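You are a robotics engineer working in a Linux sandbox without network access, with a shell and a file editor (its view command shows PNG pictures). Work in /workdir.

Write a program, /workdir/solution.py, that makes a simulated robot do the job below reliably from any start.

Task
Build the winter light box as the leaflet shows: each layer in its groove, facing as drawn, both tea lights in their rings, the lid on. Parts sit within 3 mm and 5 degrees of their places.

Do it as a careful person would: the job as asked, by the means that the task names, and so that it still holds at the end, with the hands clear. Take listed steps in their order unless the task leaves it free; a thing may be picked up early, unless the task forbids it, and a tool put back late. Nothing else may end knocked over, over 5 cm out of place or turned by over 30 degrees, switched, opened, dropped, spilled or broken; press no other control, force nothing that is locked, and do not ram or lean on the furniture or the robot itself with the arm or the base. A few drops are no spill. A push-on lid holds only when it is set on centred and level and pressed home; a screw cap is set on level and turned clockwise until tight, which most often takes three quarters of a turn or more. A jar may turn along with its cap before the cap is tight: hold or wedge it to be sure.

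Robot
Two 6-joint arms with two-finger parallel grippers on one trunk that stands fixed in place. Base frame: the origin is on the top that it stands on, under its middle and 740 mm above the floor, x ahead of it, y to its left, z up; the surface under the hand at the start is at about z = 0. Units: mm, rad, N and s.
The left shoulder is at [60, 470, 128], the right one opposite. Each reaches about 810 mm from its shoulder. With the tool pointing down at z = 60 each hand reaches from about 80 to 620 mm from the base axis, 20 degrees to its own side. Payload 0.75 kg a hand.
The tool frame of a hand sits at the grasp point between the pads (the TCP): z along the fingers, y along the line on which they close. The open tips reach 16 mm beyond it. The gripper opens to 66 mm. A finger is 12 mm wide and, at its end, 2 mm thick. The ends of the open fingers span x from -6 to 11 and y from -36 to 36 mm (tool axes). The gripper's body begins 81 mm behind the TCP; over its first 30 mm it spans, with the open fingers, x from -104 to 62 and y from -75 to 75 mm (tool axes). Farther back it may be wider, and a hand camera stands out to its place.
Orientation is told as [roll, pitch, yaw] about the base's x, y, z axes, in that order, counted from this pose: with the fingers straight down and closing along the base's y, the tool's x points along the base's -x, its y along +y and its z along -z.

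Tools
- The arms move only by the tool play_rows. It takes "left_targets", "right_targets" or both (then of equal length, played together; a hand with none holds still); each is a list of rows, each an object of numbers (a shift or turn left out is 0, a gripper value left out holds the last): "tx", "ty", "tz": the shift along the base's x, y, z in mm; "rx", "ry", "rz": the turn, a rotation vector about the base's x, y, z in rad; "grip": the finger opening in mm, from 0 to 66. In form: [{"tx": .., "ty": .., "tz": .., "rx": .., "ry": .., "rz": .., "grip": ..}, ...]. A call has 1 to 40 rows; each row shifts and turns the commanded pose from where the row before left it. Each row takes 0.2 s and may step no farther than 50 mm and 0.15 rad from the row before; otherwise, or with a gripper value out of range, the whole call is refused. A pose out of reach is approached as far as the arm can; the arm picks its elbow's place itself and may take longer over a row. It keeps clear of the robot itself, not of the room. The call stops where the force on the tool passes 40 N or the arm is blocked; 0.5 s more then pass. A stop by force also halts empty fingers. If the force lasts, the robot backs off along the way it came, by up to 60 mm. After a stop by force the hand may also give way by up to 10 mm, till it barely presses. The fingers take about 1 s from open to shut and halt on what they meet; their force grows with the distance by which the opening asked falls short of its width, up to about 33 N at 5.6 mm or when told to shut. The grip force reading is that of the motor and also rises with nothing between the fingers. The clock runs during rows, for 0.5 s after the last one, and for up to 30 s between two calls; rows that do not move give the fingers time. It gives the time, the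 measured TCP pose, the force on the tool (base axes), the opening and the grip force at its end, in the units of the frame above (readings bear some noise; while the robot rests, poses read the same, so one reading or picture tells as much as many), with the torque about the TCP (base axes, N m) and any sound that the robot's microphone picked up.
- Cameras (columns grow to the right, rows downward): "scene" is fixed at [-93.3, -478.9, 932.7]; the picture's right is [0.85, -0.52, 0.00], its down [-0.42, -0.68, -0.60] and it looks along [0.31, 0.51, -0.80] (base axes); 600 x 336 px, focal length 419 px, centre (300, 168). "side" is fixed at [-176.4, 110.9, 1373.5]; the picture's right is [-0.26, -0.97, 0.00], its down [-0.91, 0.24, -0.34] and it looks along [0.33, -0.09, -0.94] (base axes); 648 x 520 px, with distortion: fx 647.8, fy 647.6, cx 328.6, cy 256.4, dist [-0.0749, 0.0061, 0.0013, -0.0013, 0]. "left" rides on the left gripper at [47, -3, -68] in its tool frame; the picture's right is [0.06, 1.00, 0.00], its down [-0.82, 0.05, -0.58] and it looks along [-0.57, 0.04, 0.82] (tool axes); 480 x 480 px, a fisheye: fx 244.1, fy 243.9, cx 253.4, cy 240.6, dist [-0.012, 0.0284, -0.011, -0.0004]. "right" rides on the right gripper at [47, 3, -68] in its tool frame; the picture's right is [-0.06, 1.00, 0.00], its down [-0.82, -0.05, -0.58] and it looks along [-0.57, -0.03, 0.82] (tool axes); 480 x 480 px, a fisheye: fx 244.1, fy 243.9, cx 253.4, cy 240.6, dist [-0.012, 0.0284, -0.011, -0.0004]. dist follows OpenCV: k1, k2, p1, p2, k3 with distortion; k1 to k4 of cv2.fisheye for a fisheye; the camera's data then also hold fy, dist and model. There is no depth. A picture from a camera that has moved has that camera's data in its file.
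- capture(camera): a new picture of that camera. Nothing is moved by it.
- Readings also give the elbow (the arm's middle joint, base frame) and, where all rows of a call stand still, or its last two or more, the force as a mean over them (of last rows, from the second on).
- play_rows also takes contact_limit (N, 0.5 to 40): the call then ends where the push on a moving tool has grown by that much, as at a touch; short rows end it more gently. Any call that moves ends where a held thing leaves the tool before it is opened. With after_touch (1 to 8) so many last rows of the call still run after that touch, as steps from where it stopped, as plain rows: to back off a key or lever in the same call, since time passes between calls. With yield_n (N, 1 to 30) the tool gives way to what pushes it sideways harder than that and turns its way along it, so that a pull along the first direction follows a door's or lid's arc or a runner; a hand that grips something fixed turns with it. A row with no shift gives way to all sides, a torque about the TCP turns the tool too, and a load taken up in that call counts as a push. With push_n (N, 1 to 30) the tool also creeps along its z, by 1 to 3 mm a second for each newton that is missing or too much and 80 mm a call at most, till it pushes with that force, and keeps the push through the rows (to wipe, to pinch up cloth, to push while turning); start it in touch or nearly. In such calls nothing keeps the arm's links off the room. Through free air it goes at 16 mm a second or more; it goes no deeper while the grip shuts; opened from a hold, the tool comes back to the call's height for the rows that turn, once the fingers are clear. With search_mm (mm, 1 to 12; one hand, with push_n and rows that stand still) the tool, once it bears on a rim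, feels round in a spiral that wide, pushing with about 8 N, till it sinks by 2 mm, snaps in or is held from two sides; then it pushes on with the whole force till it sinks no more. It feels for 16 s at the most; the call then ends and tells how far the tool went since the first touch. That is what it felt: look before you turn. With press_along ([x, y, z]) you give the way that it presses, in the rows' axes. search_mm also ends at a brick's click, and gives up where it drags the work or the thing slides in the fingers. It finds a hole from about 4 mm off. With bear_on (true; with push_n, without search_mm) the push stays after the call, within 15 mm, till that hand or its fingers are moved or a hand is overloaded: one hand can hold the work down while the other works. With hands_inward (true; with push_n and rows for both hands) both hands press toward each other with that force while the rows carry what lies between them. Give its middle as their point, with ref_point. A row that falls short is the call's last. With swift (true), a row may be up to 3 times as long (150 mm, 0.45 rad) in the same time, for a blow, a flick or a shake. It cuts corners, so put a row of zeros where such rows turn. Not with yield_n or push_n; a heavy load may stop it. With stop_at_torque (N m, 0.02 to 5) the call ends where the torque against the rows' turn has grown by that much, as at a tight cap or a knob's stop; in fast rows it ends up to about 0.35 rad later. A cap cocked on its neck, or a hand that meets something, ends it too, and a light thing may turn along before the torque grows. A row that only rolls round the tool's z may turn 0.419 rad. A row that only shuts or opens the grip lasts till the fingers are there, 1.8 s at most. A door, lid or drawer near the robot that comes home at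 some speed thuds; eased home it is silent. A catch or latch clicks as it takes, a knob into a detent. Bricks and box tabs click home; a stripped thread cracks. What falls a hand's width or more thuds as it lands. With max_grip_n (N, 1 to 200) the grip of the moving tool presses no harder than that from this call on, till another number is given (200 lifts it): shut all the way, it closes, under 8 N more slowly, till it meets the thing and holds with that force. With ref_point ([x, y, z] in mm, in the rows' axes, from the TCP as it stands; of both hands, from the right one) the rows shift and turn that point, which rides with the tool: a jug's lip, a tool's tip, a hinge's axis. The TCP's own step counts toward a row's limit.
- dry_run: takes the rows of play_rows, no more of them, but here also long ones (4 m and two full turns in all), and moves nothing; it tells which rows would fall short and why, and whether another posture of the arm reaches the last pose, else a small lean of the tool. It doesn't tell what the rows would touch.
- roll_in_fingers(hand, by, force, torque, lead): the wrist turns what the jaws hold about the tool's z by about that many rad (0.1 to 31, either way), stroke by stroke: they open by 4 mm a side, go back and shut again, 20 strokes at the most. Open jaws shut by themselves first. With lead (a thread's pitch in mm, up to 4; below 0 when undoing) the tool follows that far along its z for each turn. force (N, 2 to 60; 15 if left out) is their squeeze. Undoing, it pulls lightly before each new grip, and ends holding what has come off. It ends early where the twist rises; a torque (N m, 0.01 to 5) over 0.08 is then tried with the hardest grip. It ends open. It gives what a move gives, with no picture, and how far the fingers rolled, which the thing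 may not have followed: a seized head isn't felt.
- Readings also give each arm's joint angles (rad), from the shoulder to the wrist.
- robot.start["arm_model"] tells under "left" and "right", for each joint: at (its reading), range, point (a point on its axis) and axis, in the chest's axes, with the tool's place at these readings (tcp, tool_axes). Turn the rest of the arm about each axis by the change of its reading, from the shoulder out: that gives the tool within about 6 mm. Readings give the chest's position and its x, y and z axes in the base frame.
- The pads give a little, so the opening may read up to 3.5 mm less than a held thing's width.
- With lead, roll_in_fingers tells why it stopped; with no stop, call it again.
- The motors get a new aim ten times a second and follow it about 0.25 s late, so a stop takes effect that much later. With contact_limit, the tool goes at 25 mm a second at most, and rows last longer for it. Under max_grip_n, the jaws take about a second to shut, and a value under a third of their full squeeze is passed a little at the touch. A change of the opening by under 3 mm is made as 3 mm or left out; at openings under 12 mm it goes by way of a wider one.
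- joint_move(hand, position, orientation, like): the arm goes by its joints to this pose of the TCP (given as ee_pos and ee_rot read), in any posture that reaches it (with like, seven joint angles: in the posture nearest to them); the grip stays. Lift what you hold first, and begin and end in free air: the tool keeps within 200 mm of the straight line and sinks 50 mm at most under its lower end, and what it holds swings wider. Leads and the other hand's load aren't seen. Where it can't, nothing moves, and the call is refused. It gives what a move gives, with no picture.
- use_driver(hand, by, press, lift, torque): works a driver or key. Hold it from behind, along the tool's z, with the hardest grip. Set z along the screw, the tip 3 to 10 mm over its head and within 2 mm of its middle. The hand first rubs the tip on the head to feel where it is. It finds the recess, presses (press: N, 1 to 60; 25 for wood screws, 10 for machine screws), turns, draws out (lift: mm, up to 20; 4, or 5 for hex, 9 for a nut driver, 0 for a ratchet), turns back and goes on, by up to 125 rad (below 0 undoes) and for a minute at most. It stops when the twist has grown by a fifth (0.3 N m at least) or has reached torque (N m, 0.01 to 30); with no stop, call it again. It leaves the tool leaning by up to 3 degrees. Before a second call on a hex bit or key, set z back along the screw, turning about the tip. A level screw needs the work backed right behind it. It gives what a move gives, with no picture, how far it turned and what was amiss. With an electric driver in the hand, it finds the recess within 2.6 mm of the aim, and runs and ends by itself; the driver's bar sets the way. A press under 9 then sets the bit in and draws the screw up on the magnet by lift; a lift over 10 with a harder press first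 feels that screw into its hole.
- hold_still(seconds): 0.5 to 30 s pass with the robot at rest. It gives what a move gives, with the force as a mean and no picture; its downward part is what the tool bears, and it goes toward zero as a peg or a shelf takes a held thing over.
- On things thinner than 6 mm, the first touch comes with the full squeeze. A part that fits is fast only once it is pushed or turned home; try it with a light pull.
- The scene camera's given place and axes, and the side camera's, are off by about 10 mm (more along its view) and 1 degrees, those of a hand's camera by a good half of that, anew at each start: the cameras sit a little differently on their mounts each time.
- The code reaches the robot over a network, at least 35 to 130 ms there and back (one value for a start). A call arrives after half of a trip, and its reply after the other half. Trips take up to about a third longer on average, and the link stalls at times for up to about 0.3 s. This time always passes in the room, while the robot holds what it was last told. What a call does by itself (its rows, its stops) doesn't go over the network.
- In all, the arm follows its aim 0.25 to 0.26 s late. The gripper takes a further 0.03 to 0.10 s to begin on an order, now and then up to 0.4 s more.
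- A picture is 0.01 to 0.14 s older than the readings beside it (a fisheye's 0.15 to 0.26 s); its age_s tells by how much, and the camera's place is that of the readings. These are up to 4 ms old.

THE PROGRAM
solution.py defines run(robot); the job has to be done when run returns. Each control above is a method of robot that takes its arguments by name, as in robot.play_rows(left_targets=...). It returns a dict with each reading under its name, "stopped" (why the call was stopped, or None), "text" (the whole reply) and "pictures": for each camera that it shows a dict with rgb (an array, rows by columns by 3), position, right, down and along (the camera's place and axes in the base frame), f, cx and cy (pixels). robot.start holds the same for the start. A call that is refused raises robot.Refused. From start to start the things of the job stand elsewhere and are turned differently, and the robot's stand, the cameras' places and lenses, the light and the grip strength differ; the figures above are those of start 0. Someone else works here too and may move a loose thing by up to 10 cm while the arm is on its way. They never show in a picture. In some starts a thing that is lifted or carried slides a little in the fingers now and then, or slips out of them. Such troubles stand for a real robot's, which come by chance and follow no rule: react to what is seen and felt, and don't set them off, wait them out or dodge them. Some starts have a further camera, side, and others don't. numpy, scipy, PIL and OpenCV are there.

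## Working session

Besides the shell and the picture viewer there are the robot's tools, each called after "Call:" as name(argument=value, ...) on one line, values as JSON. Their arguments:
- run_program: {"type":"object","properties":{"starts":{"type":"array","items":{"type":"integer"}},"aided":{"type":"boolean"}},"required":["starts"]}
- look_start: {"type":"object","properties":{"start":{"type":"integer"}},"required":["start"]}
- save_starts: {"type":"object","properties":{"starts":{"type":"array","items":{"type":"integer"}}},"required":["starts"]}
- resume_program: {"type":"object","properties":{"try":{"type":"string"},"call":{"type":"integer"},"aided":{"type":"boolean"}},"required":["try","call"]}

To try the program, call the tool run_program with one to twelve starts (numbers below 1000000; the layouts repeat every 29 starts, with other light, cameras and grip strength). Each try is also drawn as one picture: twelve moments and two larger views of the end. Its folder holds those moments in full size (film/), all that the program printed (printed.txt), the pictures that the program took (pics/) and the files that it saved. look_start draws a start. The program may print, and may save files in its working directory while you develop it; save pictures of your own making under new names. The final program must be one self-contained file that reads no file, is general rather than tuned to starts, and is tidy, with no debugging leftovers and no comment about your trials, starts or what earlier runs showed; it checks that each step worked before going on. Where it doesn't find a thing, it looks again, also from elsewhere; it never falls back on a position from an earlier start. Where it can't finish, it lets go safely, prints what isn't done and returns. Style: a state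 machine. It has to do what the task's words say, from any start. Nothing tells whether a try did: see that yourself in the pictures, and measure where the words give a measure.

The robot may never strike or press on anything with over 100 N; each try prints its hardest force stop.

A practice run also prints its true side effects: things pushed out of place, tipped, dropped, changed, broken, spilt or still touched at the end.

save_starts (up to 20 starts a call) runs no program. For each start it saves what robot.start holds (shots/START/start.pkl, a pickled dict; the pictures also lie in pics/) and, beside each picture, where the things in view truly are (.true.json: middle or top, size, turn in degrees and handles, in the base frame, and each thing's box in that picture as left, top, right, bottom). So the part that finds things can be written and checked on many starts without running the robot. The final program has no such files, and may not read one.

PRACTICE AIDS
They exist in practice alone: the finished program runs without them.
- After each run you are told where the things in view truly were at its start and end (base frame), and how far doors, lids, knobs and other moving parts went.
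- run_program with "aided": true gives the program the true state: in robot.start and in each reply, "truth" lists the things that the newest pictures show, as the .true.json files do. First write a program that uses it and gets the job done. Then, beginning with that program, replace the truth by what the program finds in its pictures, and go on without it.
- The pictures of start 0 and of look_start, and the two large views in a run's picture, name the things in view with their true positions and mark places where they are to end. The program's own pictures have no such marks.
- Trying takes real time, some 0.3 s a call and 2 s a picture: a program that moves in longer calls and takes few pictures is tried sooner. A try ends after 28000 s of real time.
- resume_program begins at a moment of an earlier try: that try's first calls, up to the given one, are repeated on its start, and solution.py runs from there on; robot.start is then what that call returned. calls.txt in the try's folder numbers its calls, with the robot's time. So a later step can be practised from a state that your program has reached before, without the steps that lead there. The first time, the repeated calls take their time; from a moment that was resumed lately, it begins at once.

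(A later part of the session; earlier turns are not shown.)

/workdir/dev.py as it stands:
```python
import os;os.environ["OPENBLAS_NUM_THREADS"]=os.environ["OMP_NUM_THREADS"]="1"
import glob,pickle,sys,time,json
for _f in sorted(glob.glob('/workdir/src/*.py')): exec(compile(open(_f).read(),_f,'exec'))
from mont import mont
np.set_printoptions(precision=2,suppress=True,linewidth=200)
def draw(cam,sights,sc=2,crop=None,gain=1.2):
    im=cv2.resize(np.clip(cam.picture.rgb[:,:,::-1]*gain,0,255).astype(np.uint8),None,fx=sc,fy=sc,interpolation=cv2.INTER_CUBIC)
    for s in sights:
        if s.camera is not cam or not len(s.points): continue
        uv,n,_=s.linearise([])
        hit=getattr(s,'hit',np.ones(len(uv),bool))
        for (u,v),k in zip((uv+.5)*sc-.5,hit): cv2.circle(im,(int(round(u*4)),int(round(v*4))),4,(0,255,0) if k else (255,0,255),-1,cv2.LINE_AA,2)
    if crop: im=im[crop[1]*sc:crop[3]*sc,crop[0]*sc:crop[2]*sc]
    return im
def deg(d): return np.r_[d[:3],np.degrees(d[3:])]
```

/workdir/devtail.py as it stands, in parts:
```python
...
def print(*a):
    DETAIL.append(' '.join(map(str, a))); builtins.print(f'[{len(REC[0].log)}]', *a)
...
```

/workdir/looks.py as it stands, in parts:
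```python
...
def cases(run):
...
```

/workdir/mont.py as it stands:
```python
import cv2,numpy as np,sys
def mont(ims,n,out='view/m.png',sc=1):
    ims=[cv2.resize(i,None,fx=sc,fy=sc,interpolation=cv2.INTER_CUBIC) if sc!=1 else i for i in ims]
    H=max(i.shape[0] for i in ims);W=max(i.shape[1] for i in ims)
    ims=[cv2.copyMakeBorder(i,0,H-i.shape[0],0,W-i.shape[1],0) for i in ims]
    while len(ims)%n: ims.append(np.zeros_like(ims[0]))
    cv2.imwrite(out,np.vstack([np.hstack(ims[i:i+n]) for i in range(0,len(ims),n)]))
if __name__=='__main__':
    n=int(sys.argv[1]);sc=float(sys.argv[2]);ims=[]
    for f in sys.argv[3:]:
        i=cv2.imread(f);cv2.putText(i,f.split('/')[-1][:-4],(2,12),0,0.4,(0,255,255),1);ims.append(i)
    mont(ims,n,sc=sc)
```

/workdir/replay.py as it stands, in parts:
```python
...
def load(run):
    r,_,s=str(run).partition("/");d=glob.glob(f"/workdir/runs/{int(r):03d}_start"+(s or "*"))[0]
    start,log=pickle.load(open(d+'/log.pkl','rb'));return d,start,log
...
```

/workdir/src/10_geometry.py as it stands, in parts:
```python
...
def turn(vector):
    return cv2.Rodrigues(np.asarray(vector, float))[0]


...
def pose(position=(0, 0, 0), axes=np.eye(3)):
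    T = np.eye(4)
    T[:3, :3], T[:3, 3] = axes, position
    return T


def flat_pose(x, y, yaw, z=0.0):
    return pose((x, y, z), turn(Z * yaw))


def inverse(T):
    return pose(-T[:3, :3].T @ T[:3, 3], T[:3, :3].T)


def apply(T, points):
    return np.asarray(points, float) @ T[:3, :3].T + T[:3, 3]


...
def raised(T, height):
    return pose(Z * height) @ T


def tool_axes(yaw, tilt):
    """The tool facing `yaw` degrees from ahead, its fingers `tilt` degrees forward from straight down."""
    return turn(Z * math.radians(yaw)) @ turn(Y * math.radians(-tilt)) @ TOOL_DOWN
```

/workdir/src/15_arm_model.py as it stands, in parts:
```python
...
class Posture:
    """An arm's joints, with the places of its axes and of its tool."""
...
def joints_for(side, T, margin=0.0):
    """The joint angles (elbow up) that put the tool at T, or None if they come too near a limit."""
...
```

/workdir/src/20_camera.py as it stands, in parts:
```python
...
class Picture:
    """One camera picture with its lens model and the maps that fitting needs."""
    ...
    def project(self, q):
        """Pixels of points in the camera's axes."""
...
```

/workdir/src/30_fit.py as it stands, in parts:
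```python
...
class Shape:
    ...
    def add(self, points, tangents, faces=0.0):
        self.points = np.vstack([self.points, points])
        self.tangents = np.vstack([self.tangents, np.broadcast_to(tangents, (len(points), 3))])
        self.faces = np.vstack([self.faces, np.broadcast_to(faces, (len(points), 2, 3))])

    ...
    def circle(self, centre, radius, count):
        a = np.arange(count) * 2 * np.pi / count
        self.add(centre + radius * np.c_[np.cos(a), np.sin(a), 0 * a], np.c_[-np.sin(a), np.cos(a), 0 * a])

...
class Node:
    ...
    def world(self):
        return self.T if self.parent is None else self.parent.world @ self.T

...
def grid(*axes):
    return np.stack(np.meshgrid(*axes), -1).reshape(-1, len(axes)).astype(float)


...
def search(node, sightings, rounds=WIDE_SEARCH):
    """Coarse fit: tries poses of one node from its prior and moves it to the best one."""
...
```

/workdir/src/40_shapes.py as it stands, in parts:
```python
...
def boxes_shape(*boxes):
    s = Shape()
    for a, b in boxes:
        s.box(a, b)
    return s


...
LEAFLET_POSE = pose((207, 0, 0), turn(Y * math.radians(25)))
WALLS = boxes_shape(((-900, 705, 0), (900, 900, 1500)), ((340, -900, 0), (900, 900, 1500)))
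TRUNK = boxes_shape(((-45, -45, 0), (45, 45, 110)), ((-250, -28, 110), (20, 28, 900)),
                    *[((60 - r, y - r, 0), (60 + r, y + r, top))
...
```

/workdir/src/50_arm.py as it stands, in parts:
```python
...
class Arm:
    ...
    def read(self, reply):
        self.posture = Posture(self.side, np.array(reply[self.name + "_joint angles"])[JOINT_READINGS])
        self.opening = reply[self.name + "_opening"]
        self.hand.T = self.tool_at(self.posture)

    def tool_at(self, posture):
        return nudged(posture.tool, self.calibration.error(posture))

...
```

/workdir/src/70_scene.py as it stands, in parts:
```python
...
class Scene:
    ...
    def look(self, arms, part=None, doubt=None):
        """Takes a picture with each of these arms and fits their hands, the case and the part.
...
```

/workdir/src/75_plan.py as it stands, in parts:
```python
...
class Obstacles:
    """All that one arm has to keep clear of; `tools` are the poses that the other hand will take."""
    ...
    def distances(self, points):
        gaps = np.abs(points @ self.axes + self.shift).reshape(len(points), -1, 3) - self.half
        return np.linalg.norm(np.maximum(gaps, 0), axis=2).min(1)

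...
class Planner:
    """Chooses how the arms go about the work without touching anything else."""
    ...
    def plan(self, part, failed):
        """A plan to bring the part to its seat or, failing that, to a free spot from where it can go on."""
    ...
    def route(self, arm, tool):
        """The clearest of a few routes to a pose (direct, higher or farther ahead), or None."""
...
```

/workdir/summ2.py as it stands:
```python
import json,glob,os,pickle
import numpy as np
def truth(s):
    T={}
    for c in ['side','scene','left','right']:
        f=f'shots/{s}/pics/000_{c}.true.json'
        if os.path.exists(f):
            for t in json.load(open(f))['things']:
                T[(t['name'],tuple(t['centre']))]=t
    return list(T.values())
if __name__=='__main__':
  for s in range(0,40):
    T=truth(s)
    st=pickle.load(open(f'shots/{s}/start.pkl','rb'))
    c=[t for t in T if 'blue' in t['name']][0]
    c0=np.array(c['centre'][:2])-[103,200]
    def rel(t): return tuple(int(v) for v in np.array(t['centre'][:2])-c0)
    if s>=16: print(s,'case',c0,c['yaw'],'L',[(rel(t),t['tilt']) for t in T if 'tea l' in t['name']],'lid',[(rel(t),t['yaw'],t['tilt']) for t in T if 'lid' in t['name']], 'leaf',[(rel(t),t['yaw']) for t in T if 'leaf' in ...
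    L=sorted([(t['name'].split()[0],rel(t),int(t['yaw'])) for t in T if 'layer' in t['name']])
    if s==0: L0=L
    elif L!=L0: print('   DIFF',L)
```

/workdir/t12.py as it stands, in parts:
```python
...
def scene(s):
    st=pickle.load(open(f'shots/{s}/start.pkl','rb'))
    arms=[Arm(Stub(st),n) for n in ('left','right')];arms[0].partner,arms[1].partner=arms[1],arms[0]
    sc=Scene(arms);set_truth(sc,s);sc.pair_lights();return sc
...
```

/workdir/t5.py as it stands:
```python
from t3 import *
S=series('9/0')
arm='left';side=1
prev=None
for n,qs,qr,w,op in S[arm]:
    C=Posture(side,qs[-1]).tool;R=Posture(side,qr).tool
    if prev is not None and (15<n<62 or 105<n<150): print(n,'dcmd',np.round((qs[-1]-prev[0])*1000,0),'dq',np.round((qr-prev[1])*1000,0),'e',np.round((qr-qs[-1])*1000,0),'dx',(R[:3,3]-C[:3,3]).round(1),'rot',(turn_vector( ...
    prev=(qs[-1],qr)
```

View /workdir/runs/024_start305/film.png

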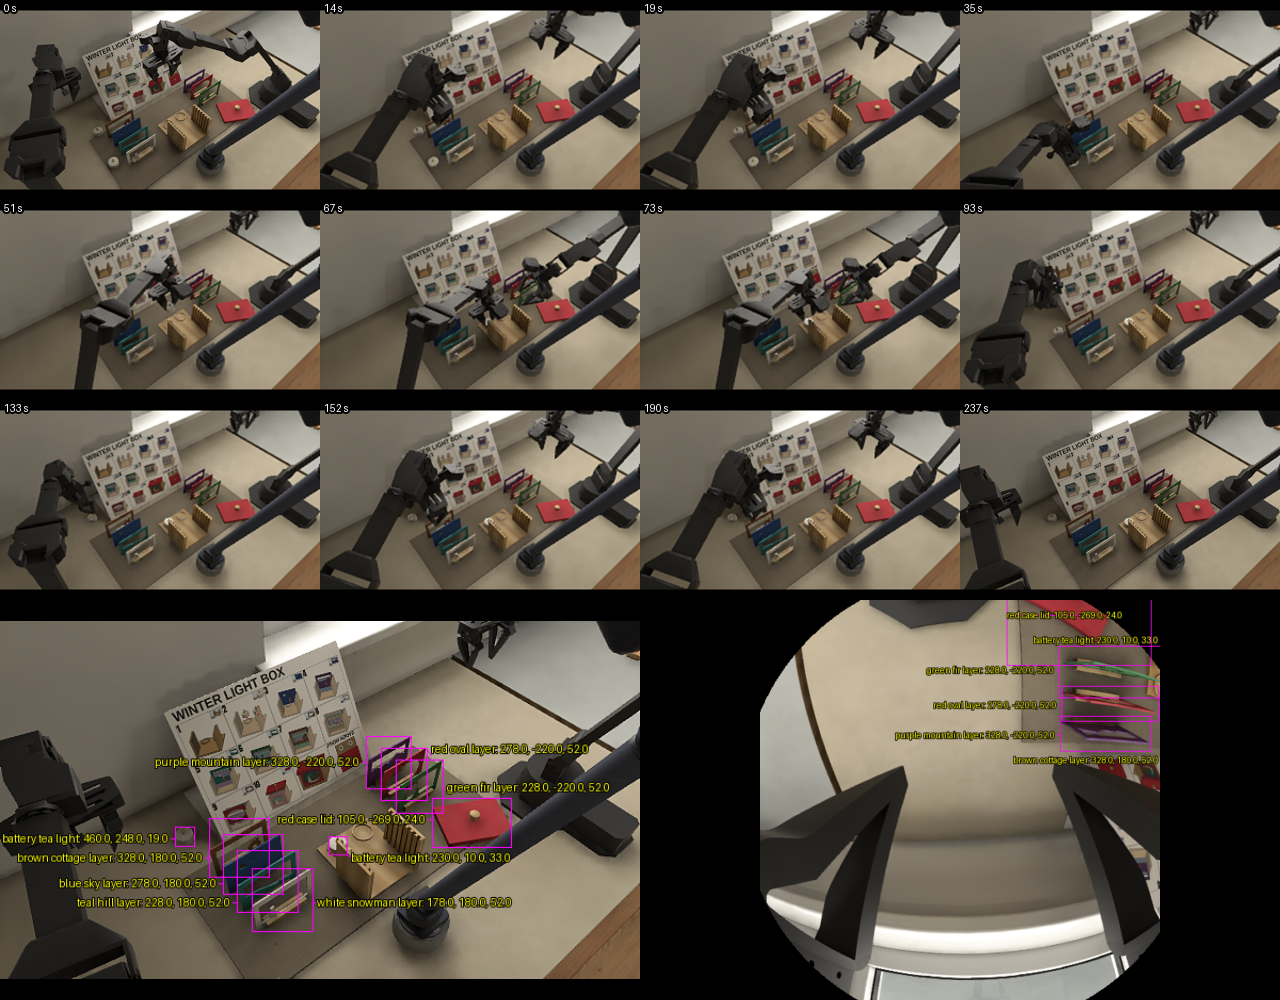

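```bash
cd /workdir && cat t12.py | head -40; sed -n 40,60p t33.py; python - <<'EOF'
import json,glob,numpy as np
seen={}
for s in range(29):
    T={}
    for f in glob.glob(f'shots/{s}/pics/*.true.json'):
        d=json.load(open(f))
        for t in (d if isinstance(d,list) else d.get('things',[])): T[t['name']]=t
    l=T.get('light box leaflet');b=T.get('blue sky layer')
    if s==0: print(l)
    if l and b: print(s,np.array(l['middle'])-np.array(b['middle'])+[103,200,52],l.get('size'),l.get('turn'),l.get('turned'))
EOF
```

```text
"""offline plan feasibility over the layouts"""
from views import *
class Stub:
    def __init__(s,start): s.start=start
def scene(s):
    st=pickle.load(open(f'shots/{s}/start.pkl','rb'))
    arms=[Arm(Stub(st),n) for n in ('left','right')];arms[0].partner,arms[1].partner=arms[1],arms[0]
    sc=Scene(arms);set_truth(sc,s);sc.pair_lights();return sc
if __name__=='__main__':
  for s in range(int(sys.argv[1]),int(sys.argv[2])):
    sc=scene(s);pl=Planner(sc);out='%2d case %s '%(s,sc.kit.T[:2,3].round());t0=time.time()
    for p in sc.parts:
        try:
            c=pl.plan(p,[])
            ob=Obstacles(sc,c.arm,p,tools=[]);tool=c.target(c.way.stages[-1].T)@c.grasp
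            cl=ob.clearance(Posture(c.arm.side,c.arm.joints_for(tool)),tool,hand_points(p.release_width-4))
            out+=' %s:%s%.0f(%.0f%s)%s%s'%(p.name[:2],c.arm.name[0],c.cost,cl,(',%.0f,%.0f'%(abs(apply(c.grasp,PINCH)[1]),math.degrees(math.acos(-c.grasp[2,2])))) if p in sc.layers else '','T' if c.opening!=p.open_width else '','R' if c.frame is sc.kit else '')
        except Setback: out+=' %s:NONE'%p.name[:2]
        p.T,p.parent=p.seat,sc.case
    print(out,'%.0fs'%(time.time()-t0),flush=True)
    b.planner.watch_poses=watch_poses
    def survey():
        for arm in b.arms: b.planner.travel(arm,lookout(arm,0))
        return State.CHOOSE
    b.survey=survey;loose=[p.world[:2,3].round().astype(int).tolist() for p in sc.lights+[sc.lid]]
    b.run()
    builtins.print(s,kit[:2,3].round(),loose,'wall %.0f %s'%tuple(worst),' '.join(plans[:16]),list(dict.fromkeys(MSG))[:4] if MSG!=['The light box is built.'] else 'OK',flush=True)
for s in range(int(sys.argv[1]),int(sys.argv[2])): rehearse(s,int(sys.argv[3]) if len(sys.argv)>3 else 0)
{'name': 'light box leaflet', 'centre': [536.0, 30.0, 133.0], 'size': [420.0, 193.0, 265.0], 'yaw': -90.0, 'tilt': 0, 'foot_top_z': [0.0, 265.0], 'box': [-25, 200, 197, 427]}Traceback (most recent call last):
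  File "<stdin>", line 10, in <module>
KeyError: 'middle'
```

```bash
cd /workdir && python - <<'EOF'
import cv2,numpy as np
ims=[cv2.imread(f'runs/024_start305/pics/{n}.png') for n in ('063_left','070_left','072_left')]
cv2.imwrite('/tmp/v305.png',cv2.resize(np.hstack(ims),None,fx=1.2,fy=1.2,interpolation=cv2.INTER_CUBIC))
EOF
```

```text
(no output)
```

View /tmp/v305.png

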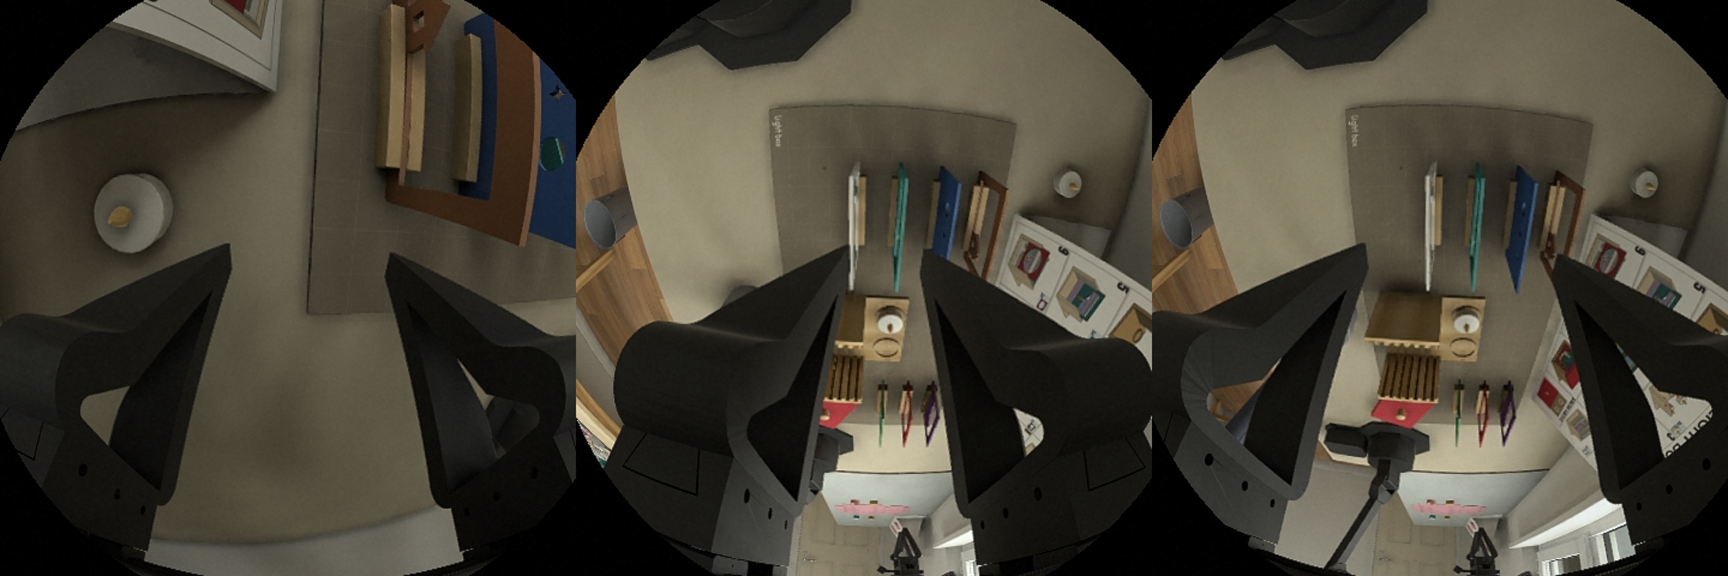

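```bash
cd /workdir && python - <<'EOF'
import json,glob,numpy as np,os
R={}
for s in sorted(int(x) for x in os.listdir('shots') if x.isdigit()):
    T={}
    for f in glob.glob(f'shots/{s}/pics/*.true.json'):
        d=json.load(open(f))
        for t in (d if isinstance(d,list) else d.get('things',[])): T[t['name']]=t
    l=T.get('light box leaflet');b=T.get('blue sky layer')
    if l and b: R.setdefault(s%29,set()).add((*(np.array(l['centre'])-np.array(b['centre'])+[103,200,52]).round().astype(int).tolist(),l['yaw']))
for k in sorted(R): print(k,R[k])
EOF
cat views.py | head -50; ls
```

```text
0 {(311, 0, 133, -90.0)}
1 {(311, 0, 133, -90.0)}
2 {(311, 0, 133, -90.0)}
3 {(311, 0, 133, -90.0)}
4 {(311, 0, 133, -90.0)}
5 {(305, -31, 133, -90.0)}
6 {(311, 0, 133, -90.0)}
7 {(311, 0, 133, -90.0)}
8 {(311, 0, 133, -90.0)}
9 {(311, 0, 133, -90.0)}
10 {(311, 0, 133, -90.0)}
11 {(307, 10, 133, -90.0)}
12 {(311, 0, 133, -90.0)}
13 {(311, 0, 133, -90.0)}
14 {(311, 0, 133, -90.0)}
15 {(311, 0, 133, -90.0)}
16 {(311, 0, 133, -90.0)}
17 {(311, 0, 133, -90.0)}
18 {(311, 0, 133, -90.0)}
19 {(311, 0, 133, -90.0)}
20 {(311, 0, 133, -90.0)}
21 {(311, 0, 133, -90.0)}
22 {(308, -10, 133, -91.0)}
23 {(307, -4, 133, -90.0)}
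24 {(307, 1, 133, -90.0)}
25 {(311, 0, 133, -90.0)}
26 {(311, 0, 133, -90.0)}
27 {(311, 0, 133, -90.0)}
28 {(310, 16, 133, -90.0), (310, 17, 133, -90.0)}
"""views.pkl: for run 11, every lookout picture with its posture, mount and truth-based fit"""
from dev import *
from replay import load,decode
from summ2 import truth
class Stub:
    def __init__(s,start): s.start=start
def arm_at(start,log,name):
    """yields (arm, n) with the arm set to each lookout"""
    stub=Stub(start);arm=Arm(stub,name);arm.partner=arm
    idx=[i for i,(n,k,o) in enumerate(log) if n=='capture' and k['camera']==name]
    seq=iter([log[i-1][2] for i in idx[:2]]);caps=iter(idx[:2])
    stub.play_rows=lambda **k: next(seq);stub.capture=lambda **k: decode(log[next(caps)][2])
    arm.find_mount()
    return arm,idx[1:]
def set_truth(sc,s):
    T=truth(s);get=lambda n:[t for t in T if n in t['name']]
    c=get('blue')[0]['centre'];sc.kit.T=pose((c[0]-103,c[1]-200,0))
    def put(p,T): p.parent=sc.kit;p.T=inverse(sc.kit.T)@T
    for l in sc.layers: put(l,pose(get(l.colour+' '+{'red':'oval'}.get(l.colour,''))[0]['centre']))
    for l,t in zip(sc.lights,get('tea light')): put(l,pose((*t['centre'][:2],t['centre'][2]-18.5)))
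    t=get('case lid')[0];put(sc.lid,flat_pose(*t['centre'][:2],math.radians(t['yaw']+90),t['centre'][2]-18))
STARTS=[0,1,3,4,6,7,8,9,11,12,13,15]
if __name__=='__main__':
  out=[]
  for s in STARTS:
    d,start,log=load(f'11/{s}')
    arms,idxs=zip(*[arm_at(start,log,n) for n in ('left','right')])
    sc=Scene(list(arms));set_truth(sc,s)
    for k in range(4):
        for arm,idx in zip(arms,idxs):
            i=idx[k];[a.read(log[i-1][2]) for a in arms];arm.robot.capture=lambda **kw: decode(log[i][2])
            sc.look([arm]);e=sc.eyes[0]
            sup=support(sc.seen,[sc.kit,sc.case])
            def samp(th,pts):
                keep,uv=in_view(e,th,np.array(pts,float),sc.blockers(arm.hand))
                return e.picture.lookup(e.picture.smooth,uv[keep])
            C={'median':np.median(e.picture.smooth[:200][e.picture.usable[:200]>0],0)[None]}
            C['board']=samp(sc.kit,[(x,y,6) for x in (-90,-40,175) for y in range(-300,301,30)])
            C['table']=samp(sc.kit,[(x,y,0) for x in (-130,) for y in range(-300,301,30)]+[(x,y,0) for x in range(-100,180,30) for y in (350,-350)])
            C['wood']=samp(sc.case,[(x,y,13.6) for x in range(-70,80,14) for y in range(-50,51,14)]+[(x,y,z) for x in range(-70,10,14) for y in (-70.3,70.3) for z in range(25,100,14)])
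            for l in sc.layers: C[l.colour]=samp(l,[(0,y,46) for y in range(-58,59,4)])
            C['light']=np.vstack([samp(l,[(12*np.cos(a),12*np.sin(a),17.8) for a in np.arange(12)*np.pi/6]) for l in sc.lights])
            C['lid']=samp(sc.lid,[(x,y,13) for x in (-40,-20,20,40) for y in range(-60,61,20)])
            out.append((s,k,arm.name,sup,C))
    print(s,np.round([o[3] for o in out[-8:]],2))
  pickle.dump(out,open('colours.pkl','wb'))
build.py
cams.pkl
casemove.py
colours.pkl
dev.py
devtail.py
exp1.py
exp2.py
exp3.py
fake.py
finger.pkl
inhand.py
kin.py
lim.py
looks
looks.py
measure.py
mont.py
old
pics
pics.py
replay.py
runs
shots
slides.py
slides2.py
snap.py
solution.py
src
start0
state.py
summ2.py
t1.py
t10.py
t11.py
t12.py
t13.py
t14.py
t15.py
t16.py
t17.py
t18.py
t19.py
t2.py
t20.py
t21.py
t22.py
t23.py
t24.py
t25.py
t26.py
t27.py
t28.py
t29.py
t3.py
t30.py
t31.py
t32.py
t33.py
t34.py
t35.py
t36.py
t37.py
t38.py
t39.py
t4.py
t40.py
t5.py
t6.py
t7.py
t8.py
t9.py
tr.py
view
views.py
views0.pkl
views0b.pkl
```

```bash
cd /workdir && cat > t41.py <<'EOF'
from looks import *
ims=[]
for run in ('23/299','23/296'):
  for c,setup in cases(run):
    sc,arms,part,doubt=setup();sc.look(arms,part,doubt)
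    for e in sc.eyes:
        im=cv2.resize(np.clip(e.picture.rgb[:,:,::-1]*1.5,0,255).astype(np.uint8),None,fx=2,fy=2,interpolation=cv2.INTER_CUBIC)
        def dots(P,col):
            uv=e.picture.project(apply(inverse(e.world)@sc.kit.T,P))
            for u,v in (uv+.5)*2-.5: cv2.circle(im,(int(u),int(v)),1,col,-1)
        for x,col in ((340,(0,0,255)),(400,(0,255,0)),(450,(255,0,0)),(500,(0,255,255))): dots(grid([x],range(-700,701,15),[0]),col)
        L=pose((215,0,0),turn(Y*math.radians(25)))
        dots(apply(L,np.vstack([grid([0],(-210,210),range(0,293,8)),grid([0],range(-210,211,10),(0,292))])),(255,0,255))
        ims.append(im)
    break
cv2.imwrite('/tmp/w.png',np.hstack(ims[:2]))
EOF
python t41.py
```

```text
(no output)
```

View /tmp/w.png

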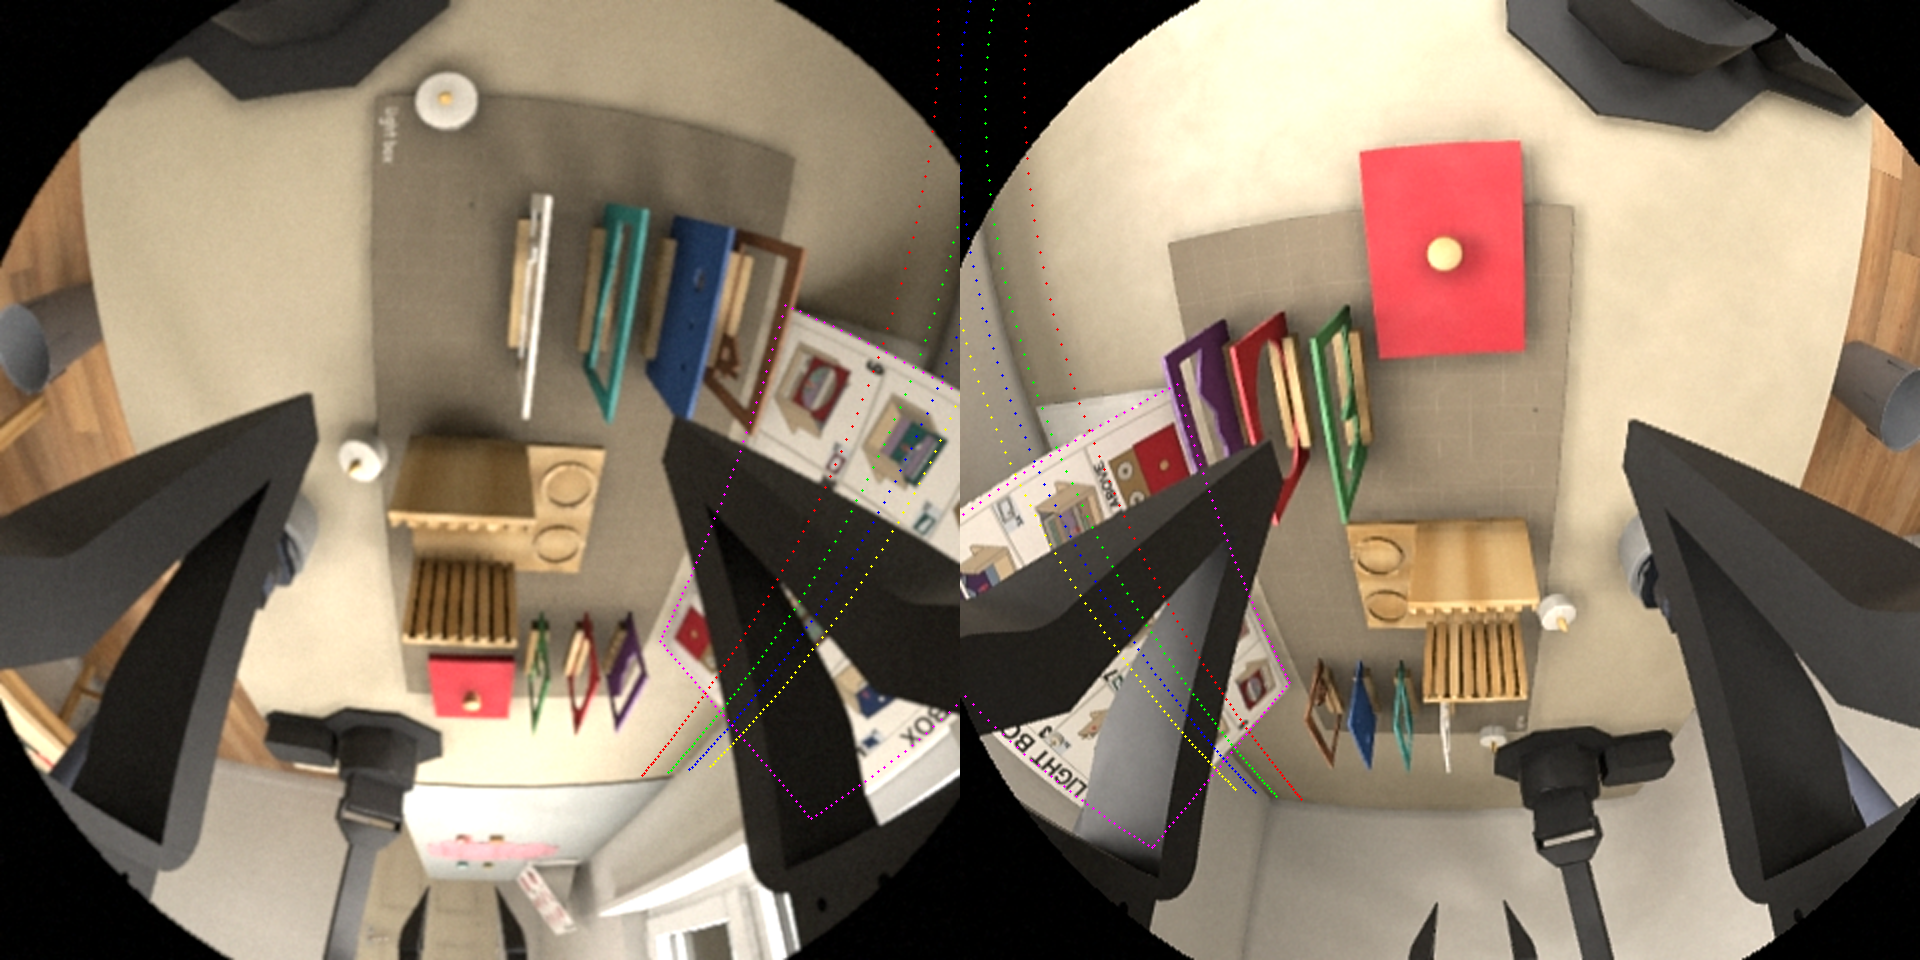

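```bash
cd /workdir && cat > t42.py <<'EOF'
"""overlay of the wall / sill guess on the fixed cameras"""
from dev import *
from summ2 import truth
ims=[]
for s in (15,0,7,22):
    st=pickle.load(open(f'shots/{s}/start.pkl','rb'));T=truth(s);c=[t for t in T if 'blue' in t['name']][0]['centre'];kit=pose((c[0]-103,c[1]-200,0))
    p=Picture(st['pictures']['scene'],np.ones(3));k=1.6
    im=cv2.resize(np.clip(p.rgb[:,:,::-1]*1.2,0,255).astype(np.uint8),None,fx=k,fy=k,interpolation=cv2.INTER_CUBIC)
    def dots(P,col):
        for u,v in (p.project(apply(inverse(p.stated)@kit,P))+.5)*k-.5: cv2.circle(im,(int(u),int(v)),1,col,-1)
    dots(grid([405],range(-700,701,15),[0]),(0,255,0));dots(grid([405],[200],range(0,400,10)),(0,0,255));dots(grid([405],[705],range(0,400,10)),(0,255,0))
    dots(grid([340,405],range(-700,201,15),[160]),(255,0,0))
    ims.append(im)
cv2.imwrite('/tmp/w.png',np.vstack([np.hstack(ims[:2]),np.hstack(ims[2:])]))
EOF
python t42.py
```

```text
(no output)
```

View /tmp/w.png

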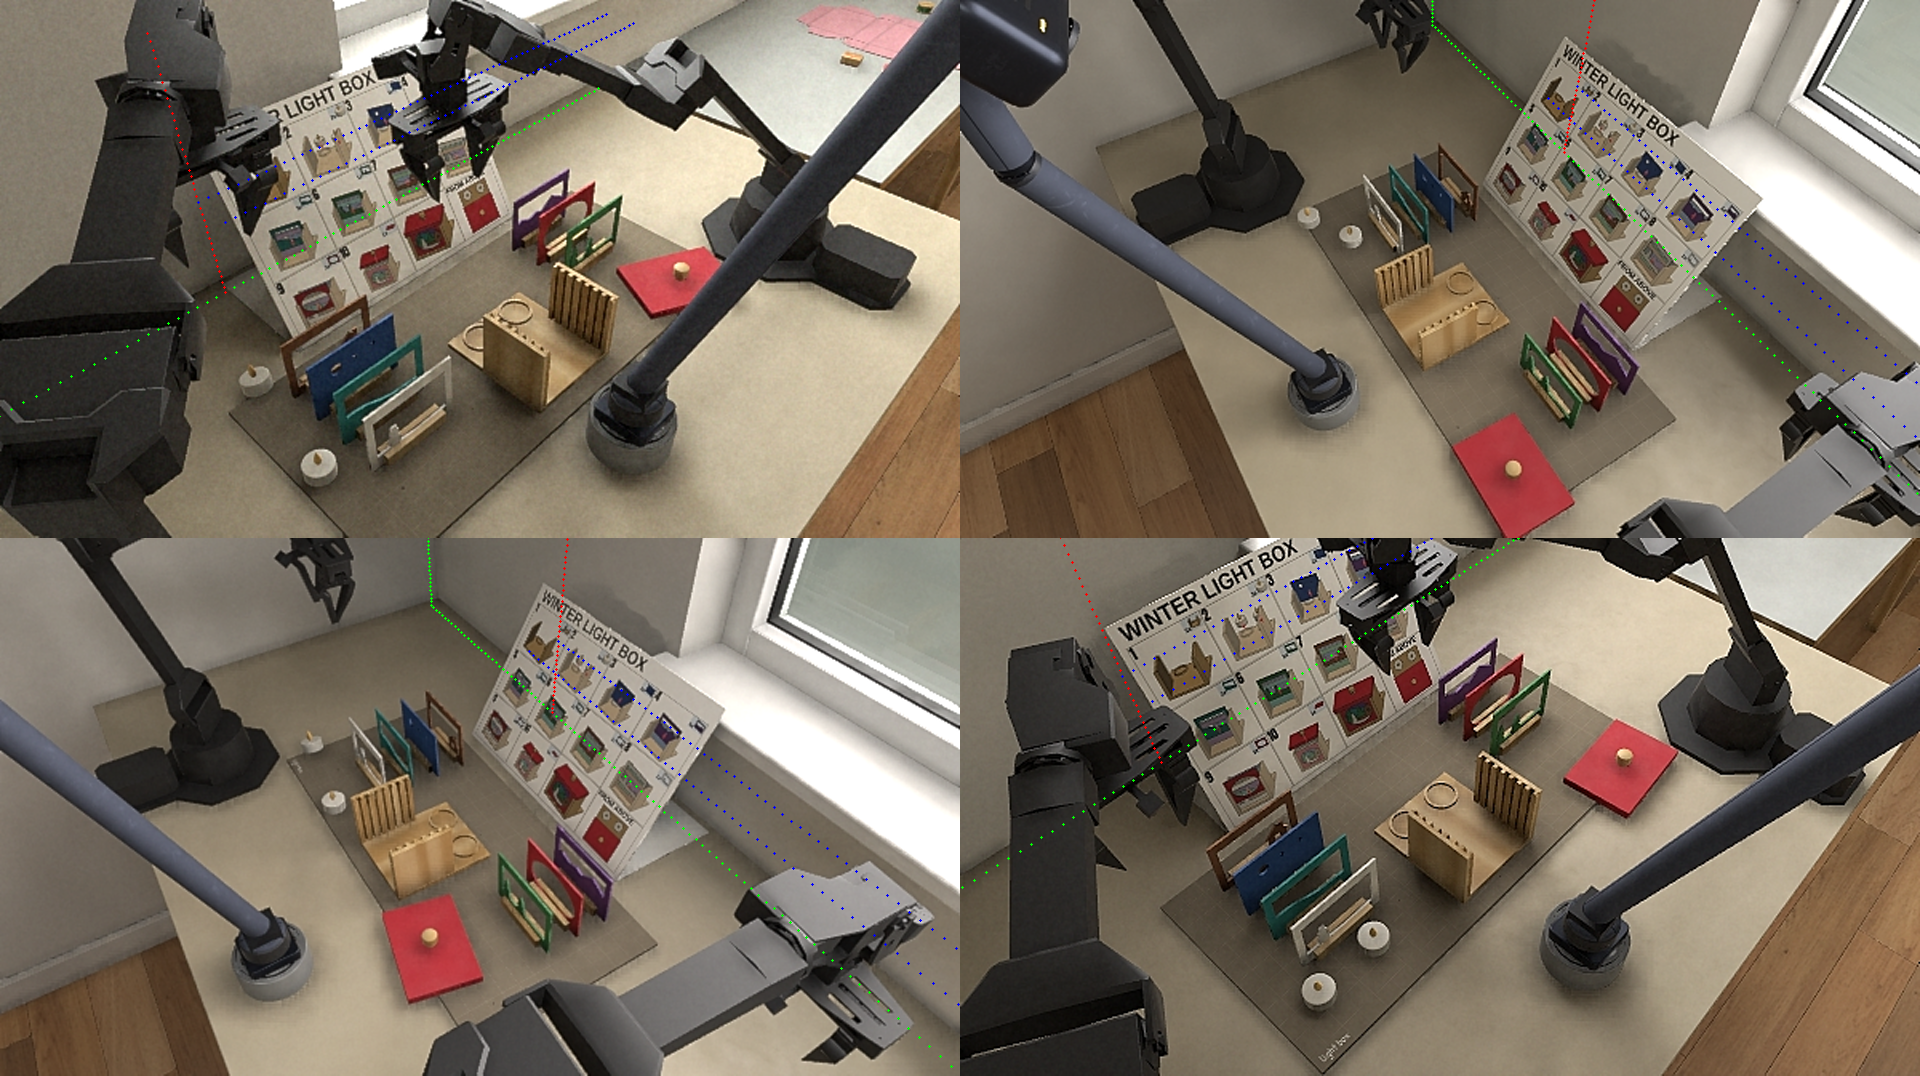

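```bash
cd /workdir && python - <<'EOF'
p='src/40_shapes.py';s=open(p).read()
a='WALLS = boxes_shape(((-900, 705, 0), (900, 900, 1500)), ((340, -900, 0), (900, 900, 1500)))\n'
assert a in s
s=s.replace(a,'''WALLS = boxes_shape(((-900, 705, 0), (900, 900, 1500)), ((400, -900, 0), (900, 900, 1500)),
                    ((340, -900, 0), (400, 100, 300)))
''')
open(p,'w').write(s)
EOF
cat > t43.py <<'EOF'
"""t43.py layouts N seed : can the planner take a light / the lid from wherever it may be moved to?"""
from t12 import *
TRUE_LEAFLET=boxes_shape(((0,-210,0),(3,210,292)));FOOT=boxes_shape(((215,-210,0),(407,210,5)))
def free(sc,p,gap):
    sc.leaflet.shape,keep=TRUE_LEAFLET,sc.leaflet.shape;w=sc.walls.shape;sc.walls.shape=boxes_shape(*w.boxes,*FOOT.boxes)
    P=np.vstack([p.shape.points,p.shape.points*(.5,.5,1),p.shape.points*(1,1,0)])
    d=Obstacles(sc,sc.arms[0],p,tools=[]).distances(apply(p.world,P)).min()
    sc.leaflet.shape,sc.walls.shape=keep,w
    return d if d>gap else None
def attempt(sc,pl,p):
    try: c=pl.plan(p,[])
    except Setback: return 'NOPLAN'
    c.arm.opening=c.opening
    r=pl.route(c.arm,raised(p.world@c.grasp,p.hover))
    if r is None: return 'NOROUTE'
    return 'T'*(c.opening!=p.open_width)+'R'*(c.frame is sc.kit) or '.'
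def put(arm,T):
    arm.posture=Posture(arm.side,arm.joints_for(T));arm.hand.T=arm.tool_at(arm.posture)
if __name__=='__main__':
  N=int(sys.argv[2])
  for s in eval(sys.argv[1]):
    rng=np.random.default_rng(s+100*int(sys.argv[3]));sc=scene(s);pl=Planner(sc);out='%2d %s'%(s,sc.kit.T[:2,3].round());bad=[]
    for a in sc.arms: put(a,pose((290,430*a.side,270),tool_axes(0,0)))
    for p in sc.parts:
        if p not in sc.layers:
            T0=p.T;out+=' '+p.name[:2]+':'
            for k in range(N):
                for _ in range(300):
                    a=rng.uniform(0,7);r=rng.uniform(40,100);p.T=pose((r*np.cos(a),r*np.sin(a),0))@T0@flat_pose(0,0,rng.uniform(-.3,.3))
                    if p in sc.lights: p.T[2,3]=6 if -107<p.T[0,3]<192 and abs(p.T[1,3])<330 else 0
                    d=free(sc,p,5)
                    if d and p.T[0,3]>-290: break
                res=attempt(sc,pl,p)
                if res.startswith('NO'): bad.append((p.name[:2],res,p.T[:2,3].round().astype(int).tolist(),p.world[:2,3].round().astype(int).tolist(),round(d)));res='X'
                out+=res.replace('TR','B')
        p.T,p.parent=p.seat,sc.case
    print(out,*bad,flush=True)
EOF
(time python t43.py "range(0,29,2)" 6 0 > /tmp/f0.txt & python t43.py "[15]+list(range(1,29,2))" 6 0 > /tmp/f1.txt; wait) 2>&1; cat /tmp/f0.txt /tmp/f1.txt
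```

```text
real	4m59.:00s
user	4m57.688s
sys	0m0.144s
 0 [225.  30.] le:...... ri:...... li:......
 2 [225. -20.] le:...... ri:T..... li:......
 4 [175.  30.] le:...... ri:...... li:......
 6 [325. -20.] le:RRRRRR ri:...... li:......
 8 [275. -70.] le:RRRRRR ri:...... li:......
10 [225. -20.] le:...... ri:...... li:......
12 [175.  30.] le:...... ri:R.R... li:......
14 [225. -20.] le:...... ri:...... li:......
16 [225.  30.] le:...... ri:...... li:......
18 [275. -70.] le:RRRRRR ri:...R.. li:......
20 [225. -20.] le:...... ri:...... li:......
22 [225. -20.] le:...... ri:...... li:......
24 [225. -20.] le:...... ri:RT...T li:......
26 [275. -70.] le:RRRRRR ri:...... li:......
28 [325.  30.] le:...... ri:...... li:......
15 [175. -20.] le:...... ri:...... li:......
 1 [225.  30.] le:...... ri:.....T li:......
 3 [175. -20.] le:...... ri:T....T li:......
 5 [275. -70.] le:RRRRRR ri:...... li:......
 7 [275.  80.] le:...... ri:...... li:R...R.
 9 [225.  30.] le:...... ri:....T. li:......
11 [ 275. -120.] le:RRRRRR ri:.RR.RR li:......
13 [275. -70.] le:R.RRR. ri:...... li:......
15 [175. -20.] le:...... ri:...... li:......
17 [225. -20.] le:...... ri:...... li:......
19 [275.  30.] le:...... ri:.R..R. li:......
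21 [325.  80.] le:...... ri:...... li:RR..R.
23 [325. -20.] le:RRRRRR ri:.R.B.. li:......
25 [225. -20.] le:...... ri:...... li:......
27 [325. -20.] le:RRRRRR ri:...... li:......
```

```bash
cd /workdir && cat > t44.py <<'EOF'
from t43 import *
sc=scene(15);pl=Planner(sc)
for a in sc.arms: put(a,pose((290,430*a.side,270),tool_axes(0,0)))
l,p=sc.lights;print(l.T[:2,3],p.T[:2,3])
if p.T[0,3]<150: l.T,p.T=p.T,l.T
l.T,l.parent=l.seat,sc.case
for y in (340,300,285,270,260,250,240,230,215,200,185):
    out='%4d '%y
    for x in range(125,310,15):
        p.T=pose((x,y,6 if x<192 else 0));d=free(sc,p,3)
        out+='%-8s'%(attempt(sc,pl,p) if d else '#')
    print(out,flush=True)
EOF
sed -e 's/if d and p.T\[0,3\]>-290/if d and d<22 and p.T[0,3]>-290/' -e 's/range(300)/range(120)/' -e 's/^                res=attempt/                if not d: continue\n                res=attempt/' t43.py > t45.py
(time python t44.py > /tmp/f0.txt & timeout 560 python t45.py "range(29)" 3 1 > /tmp/f1.txt; wait) 2>&1; cat /tmp/f0.txt /tmp/f1.txt
```

```text
real	3m6.295s
user	3m3.657s
sys	0m0.056s
[ 43. 303.] [205. 282.]
 340 .       .       .       .       .       .       .       .       .       .       .       .       .       
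 300 .       .       .       .       .       .       .       .       .       .       .       .       .       
 285 .       .       .       .       .       .       .       .       .       R       R       R       R       
 270 NOROUTE #       #       #       .       .       .       .       R       T       NOPLAN  NOPLAN  NOPLAN  
 260 #       #       #       #       .       .       R       .       T       NOPLAN  NOPLAN  NOPLAN  NOPLAN  
 250 #       #       #       #       .       NOPLAN  NOPLAN  NOPLAN  NOPLAN  NOPLAN  NOPLAN  NOPLAN  NOPLAN  
 240 #       #       #       #       T       NOPLAN  NOPLAN  NOPLAN  NOPLAN  NOPLAN  NOPLAN  NOPLAN  NOPLAN  
 230 #       #       #       #       NOPLAN  #       #       #       #       #       #       #       #       
 215 #       #       #       #       NOPLAN  #       #       #       #       #       #       #       #       
 200 #       #       #       #       NOPLAN  #       #       #       #       #       #       #       #       
 185 #       #       #       #       NOPLAN  #       #       #       #       #       #       #       #       
 0 [225.  30.] le:... ri:... li:...
 1 [225.  30.] le:... ri:..T li:...
 2 [225. -20.] le:... ri:.T. li:...
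 3 [175. -20.] le:... ri:RX. li:... ('ri', 'NOPLAN', [-105, 67], [70, 47], 6)
 4 [175.  30.] le:X.. ri:... li:... ('le', 'NOPLAN', [77, 271], [252, 301], 5)
 5 [275. -70.] le:RRR ri:R.. li:...
 6 [325. -20.] le:RRR ri:... li:...
 7 [275.  80.] le:... ri:... li:...
 8 [275. -70.] le:RRR ri:..B li:...
 9 [225.  30.] le:... ri:X.. li:... ('ri', 'NOPLAN', [-154, 20], [71, 50], 8)
10 [225. -20.] le:... ri:... li:...
11 [ 275. -120.] le:RRR ri:R.. li:...
12 [175.  30.] le:... ri:..X li:... ('ri', 'NOPLAN', [-114, 38], [61, 68], 9)
13 [275. -70.] le:RRR ri:... li:...
14 [225. -20.] le:... ri:..T li:...
15 [175. -20.] le:... ri:.X. li:... ('ri', 'NOPLAN', [279, 239], [454, 219], 10)
16 [225.  30.] le:... ri:... li:...
17 [225. -20.] le:... ri:... li:...
18 [275. -70.] le:RRR ri:R.. li:...
19 [275.  30.] le:... ri:... li:...
20 [225. -20.] le:... ri:.TR li:...
21 [325.  80.] le:... ri:... li:.R.
22 [225. -20.] le:... ri:T.. li:...
23 [325. -20.] le:RRR ri:XRR li:... ('ri', 'NOPLAN', [-32, 103], [293, 83], 14)
24 [225. -20.] le:X.. ri:.T. li:... ('le', 'NOROUTE', [128, 271], [353, 251], 6)
25 [225. -20.] le:... ri:... li:...
26 [275. -70.] le:RRR ri:... li:...
27 [325. -20.] le:RRR ri:... li:...
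28 [325.  30.] le:X.. ri:R.. li:... ('le', 'NOPLAN', [28, 269], [353, 299], 6)
```

```bash
cd /workdir && cat > t46.py <<'EOF'
from t43 import *
import re
n=0
for f in sorted(glob.glob('runs/*/detail.txt')):
    txt=open(f).read();s=int(re.search(r'start(\d+)',f).group(1));n+=1
    F={}
    for m in re.finditer(r'find (left tea light|right tea light|lid) \[(.*?)\]',txt): F.setdefault(m.group(1),[]).append(np.array(m.group(2).split(),float))
    for name,P in F.items():
        sc=scene(s%29);loose=sc.lights if name!='lid' else [sc.lid]
        if name=='lid':
            for q in sc.parts[:-1]: q.T,q.parent=q.seat,sc.case
        for q in P[1:]:
            p=min(loose,key=lambda l:math.dist(l.world[:2,3],q[:2]));d=math.dist(p.world[:2,3],q[:2])
            if d>20 and q[2]<12:
                T0=p.T;p.T=p.T.copy();p.T[:2,3]=q[:2]-sc.kit.T[:2,3];g=free(sc,p,-1)
                print(f.split('/')[1],name,'moved %.0f'%d,p.T[:2,3].round(),'gap %.0f'%(g or 0));p.T=T0;break
print(n)
EOF
python t46.py
```

```text
013_start6 left tea light moved 83 [-68. 220.] gap 43
013_start6 lid moved 24 [-115. -294.] gap 13
015_start15 right tea light moved 43 [248. 287.] gap 59
021_start1026 left tea light moved 243 [124.  82.] gap 26
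022_start1103 left tea light moved 64 [-182.  270.] gap 61
022_start1115 left tea light moved 59 [-69. 202.] gap 44
022_start1119 right tea light moved 86 [-200.  179.] gap 95
023_start304 lid moved 70 [ -17. -259.] gap 0
61
```

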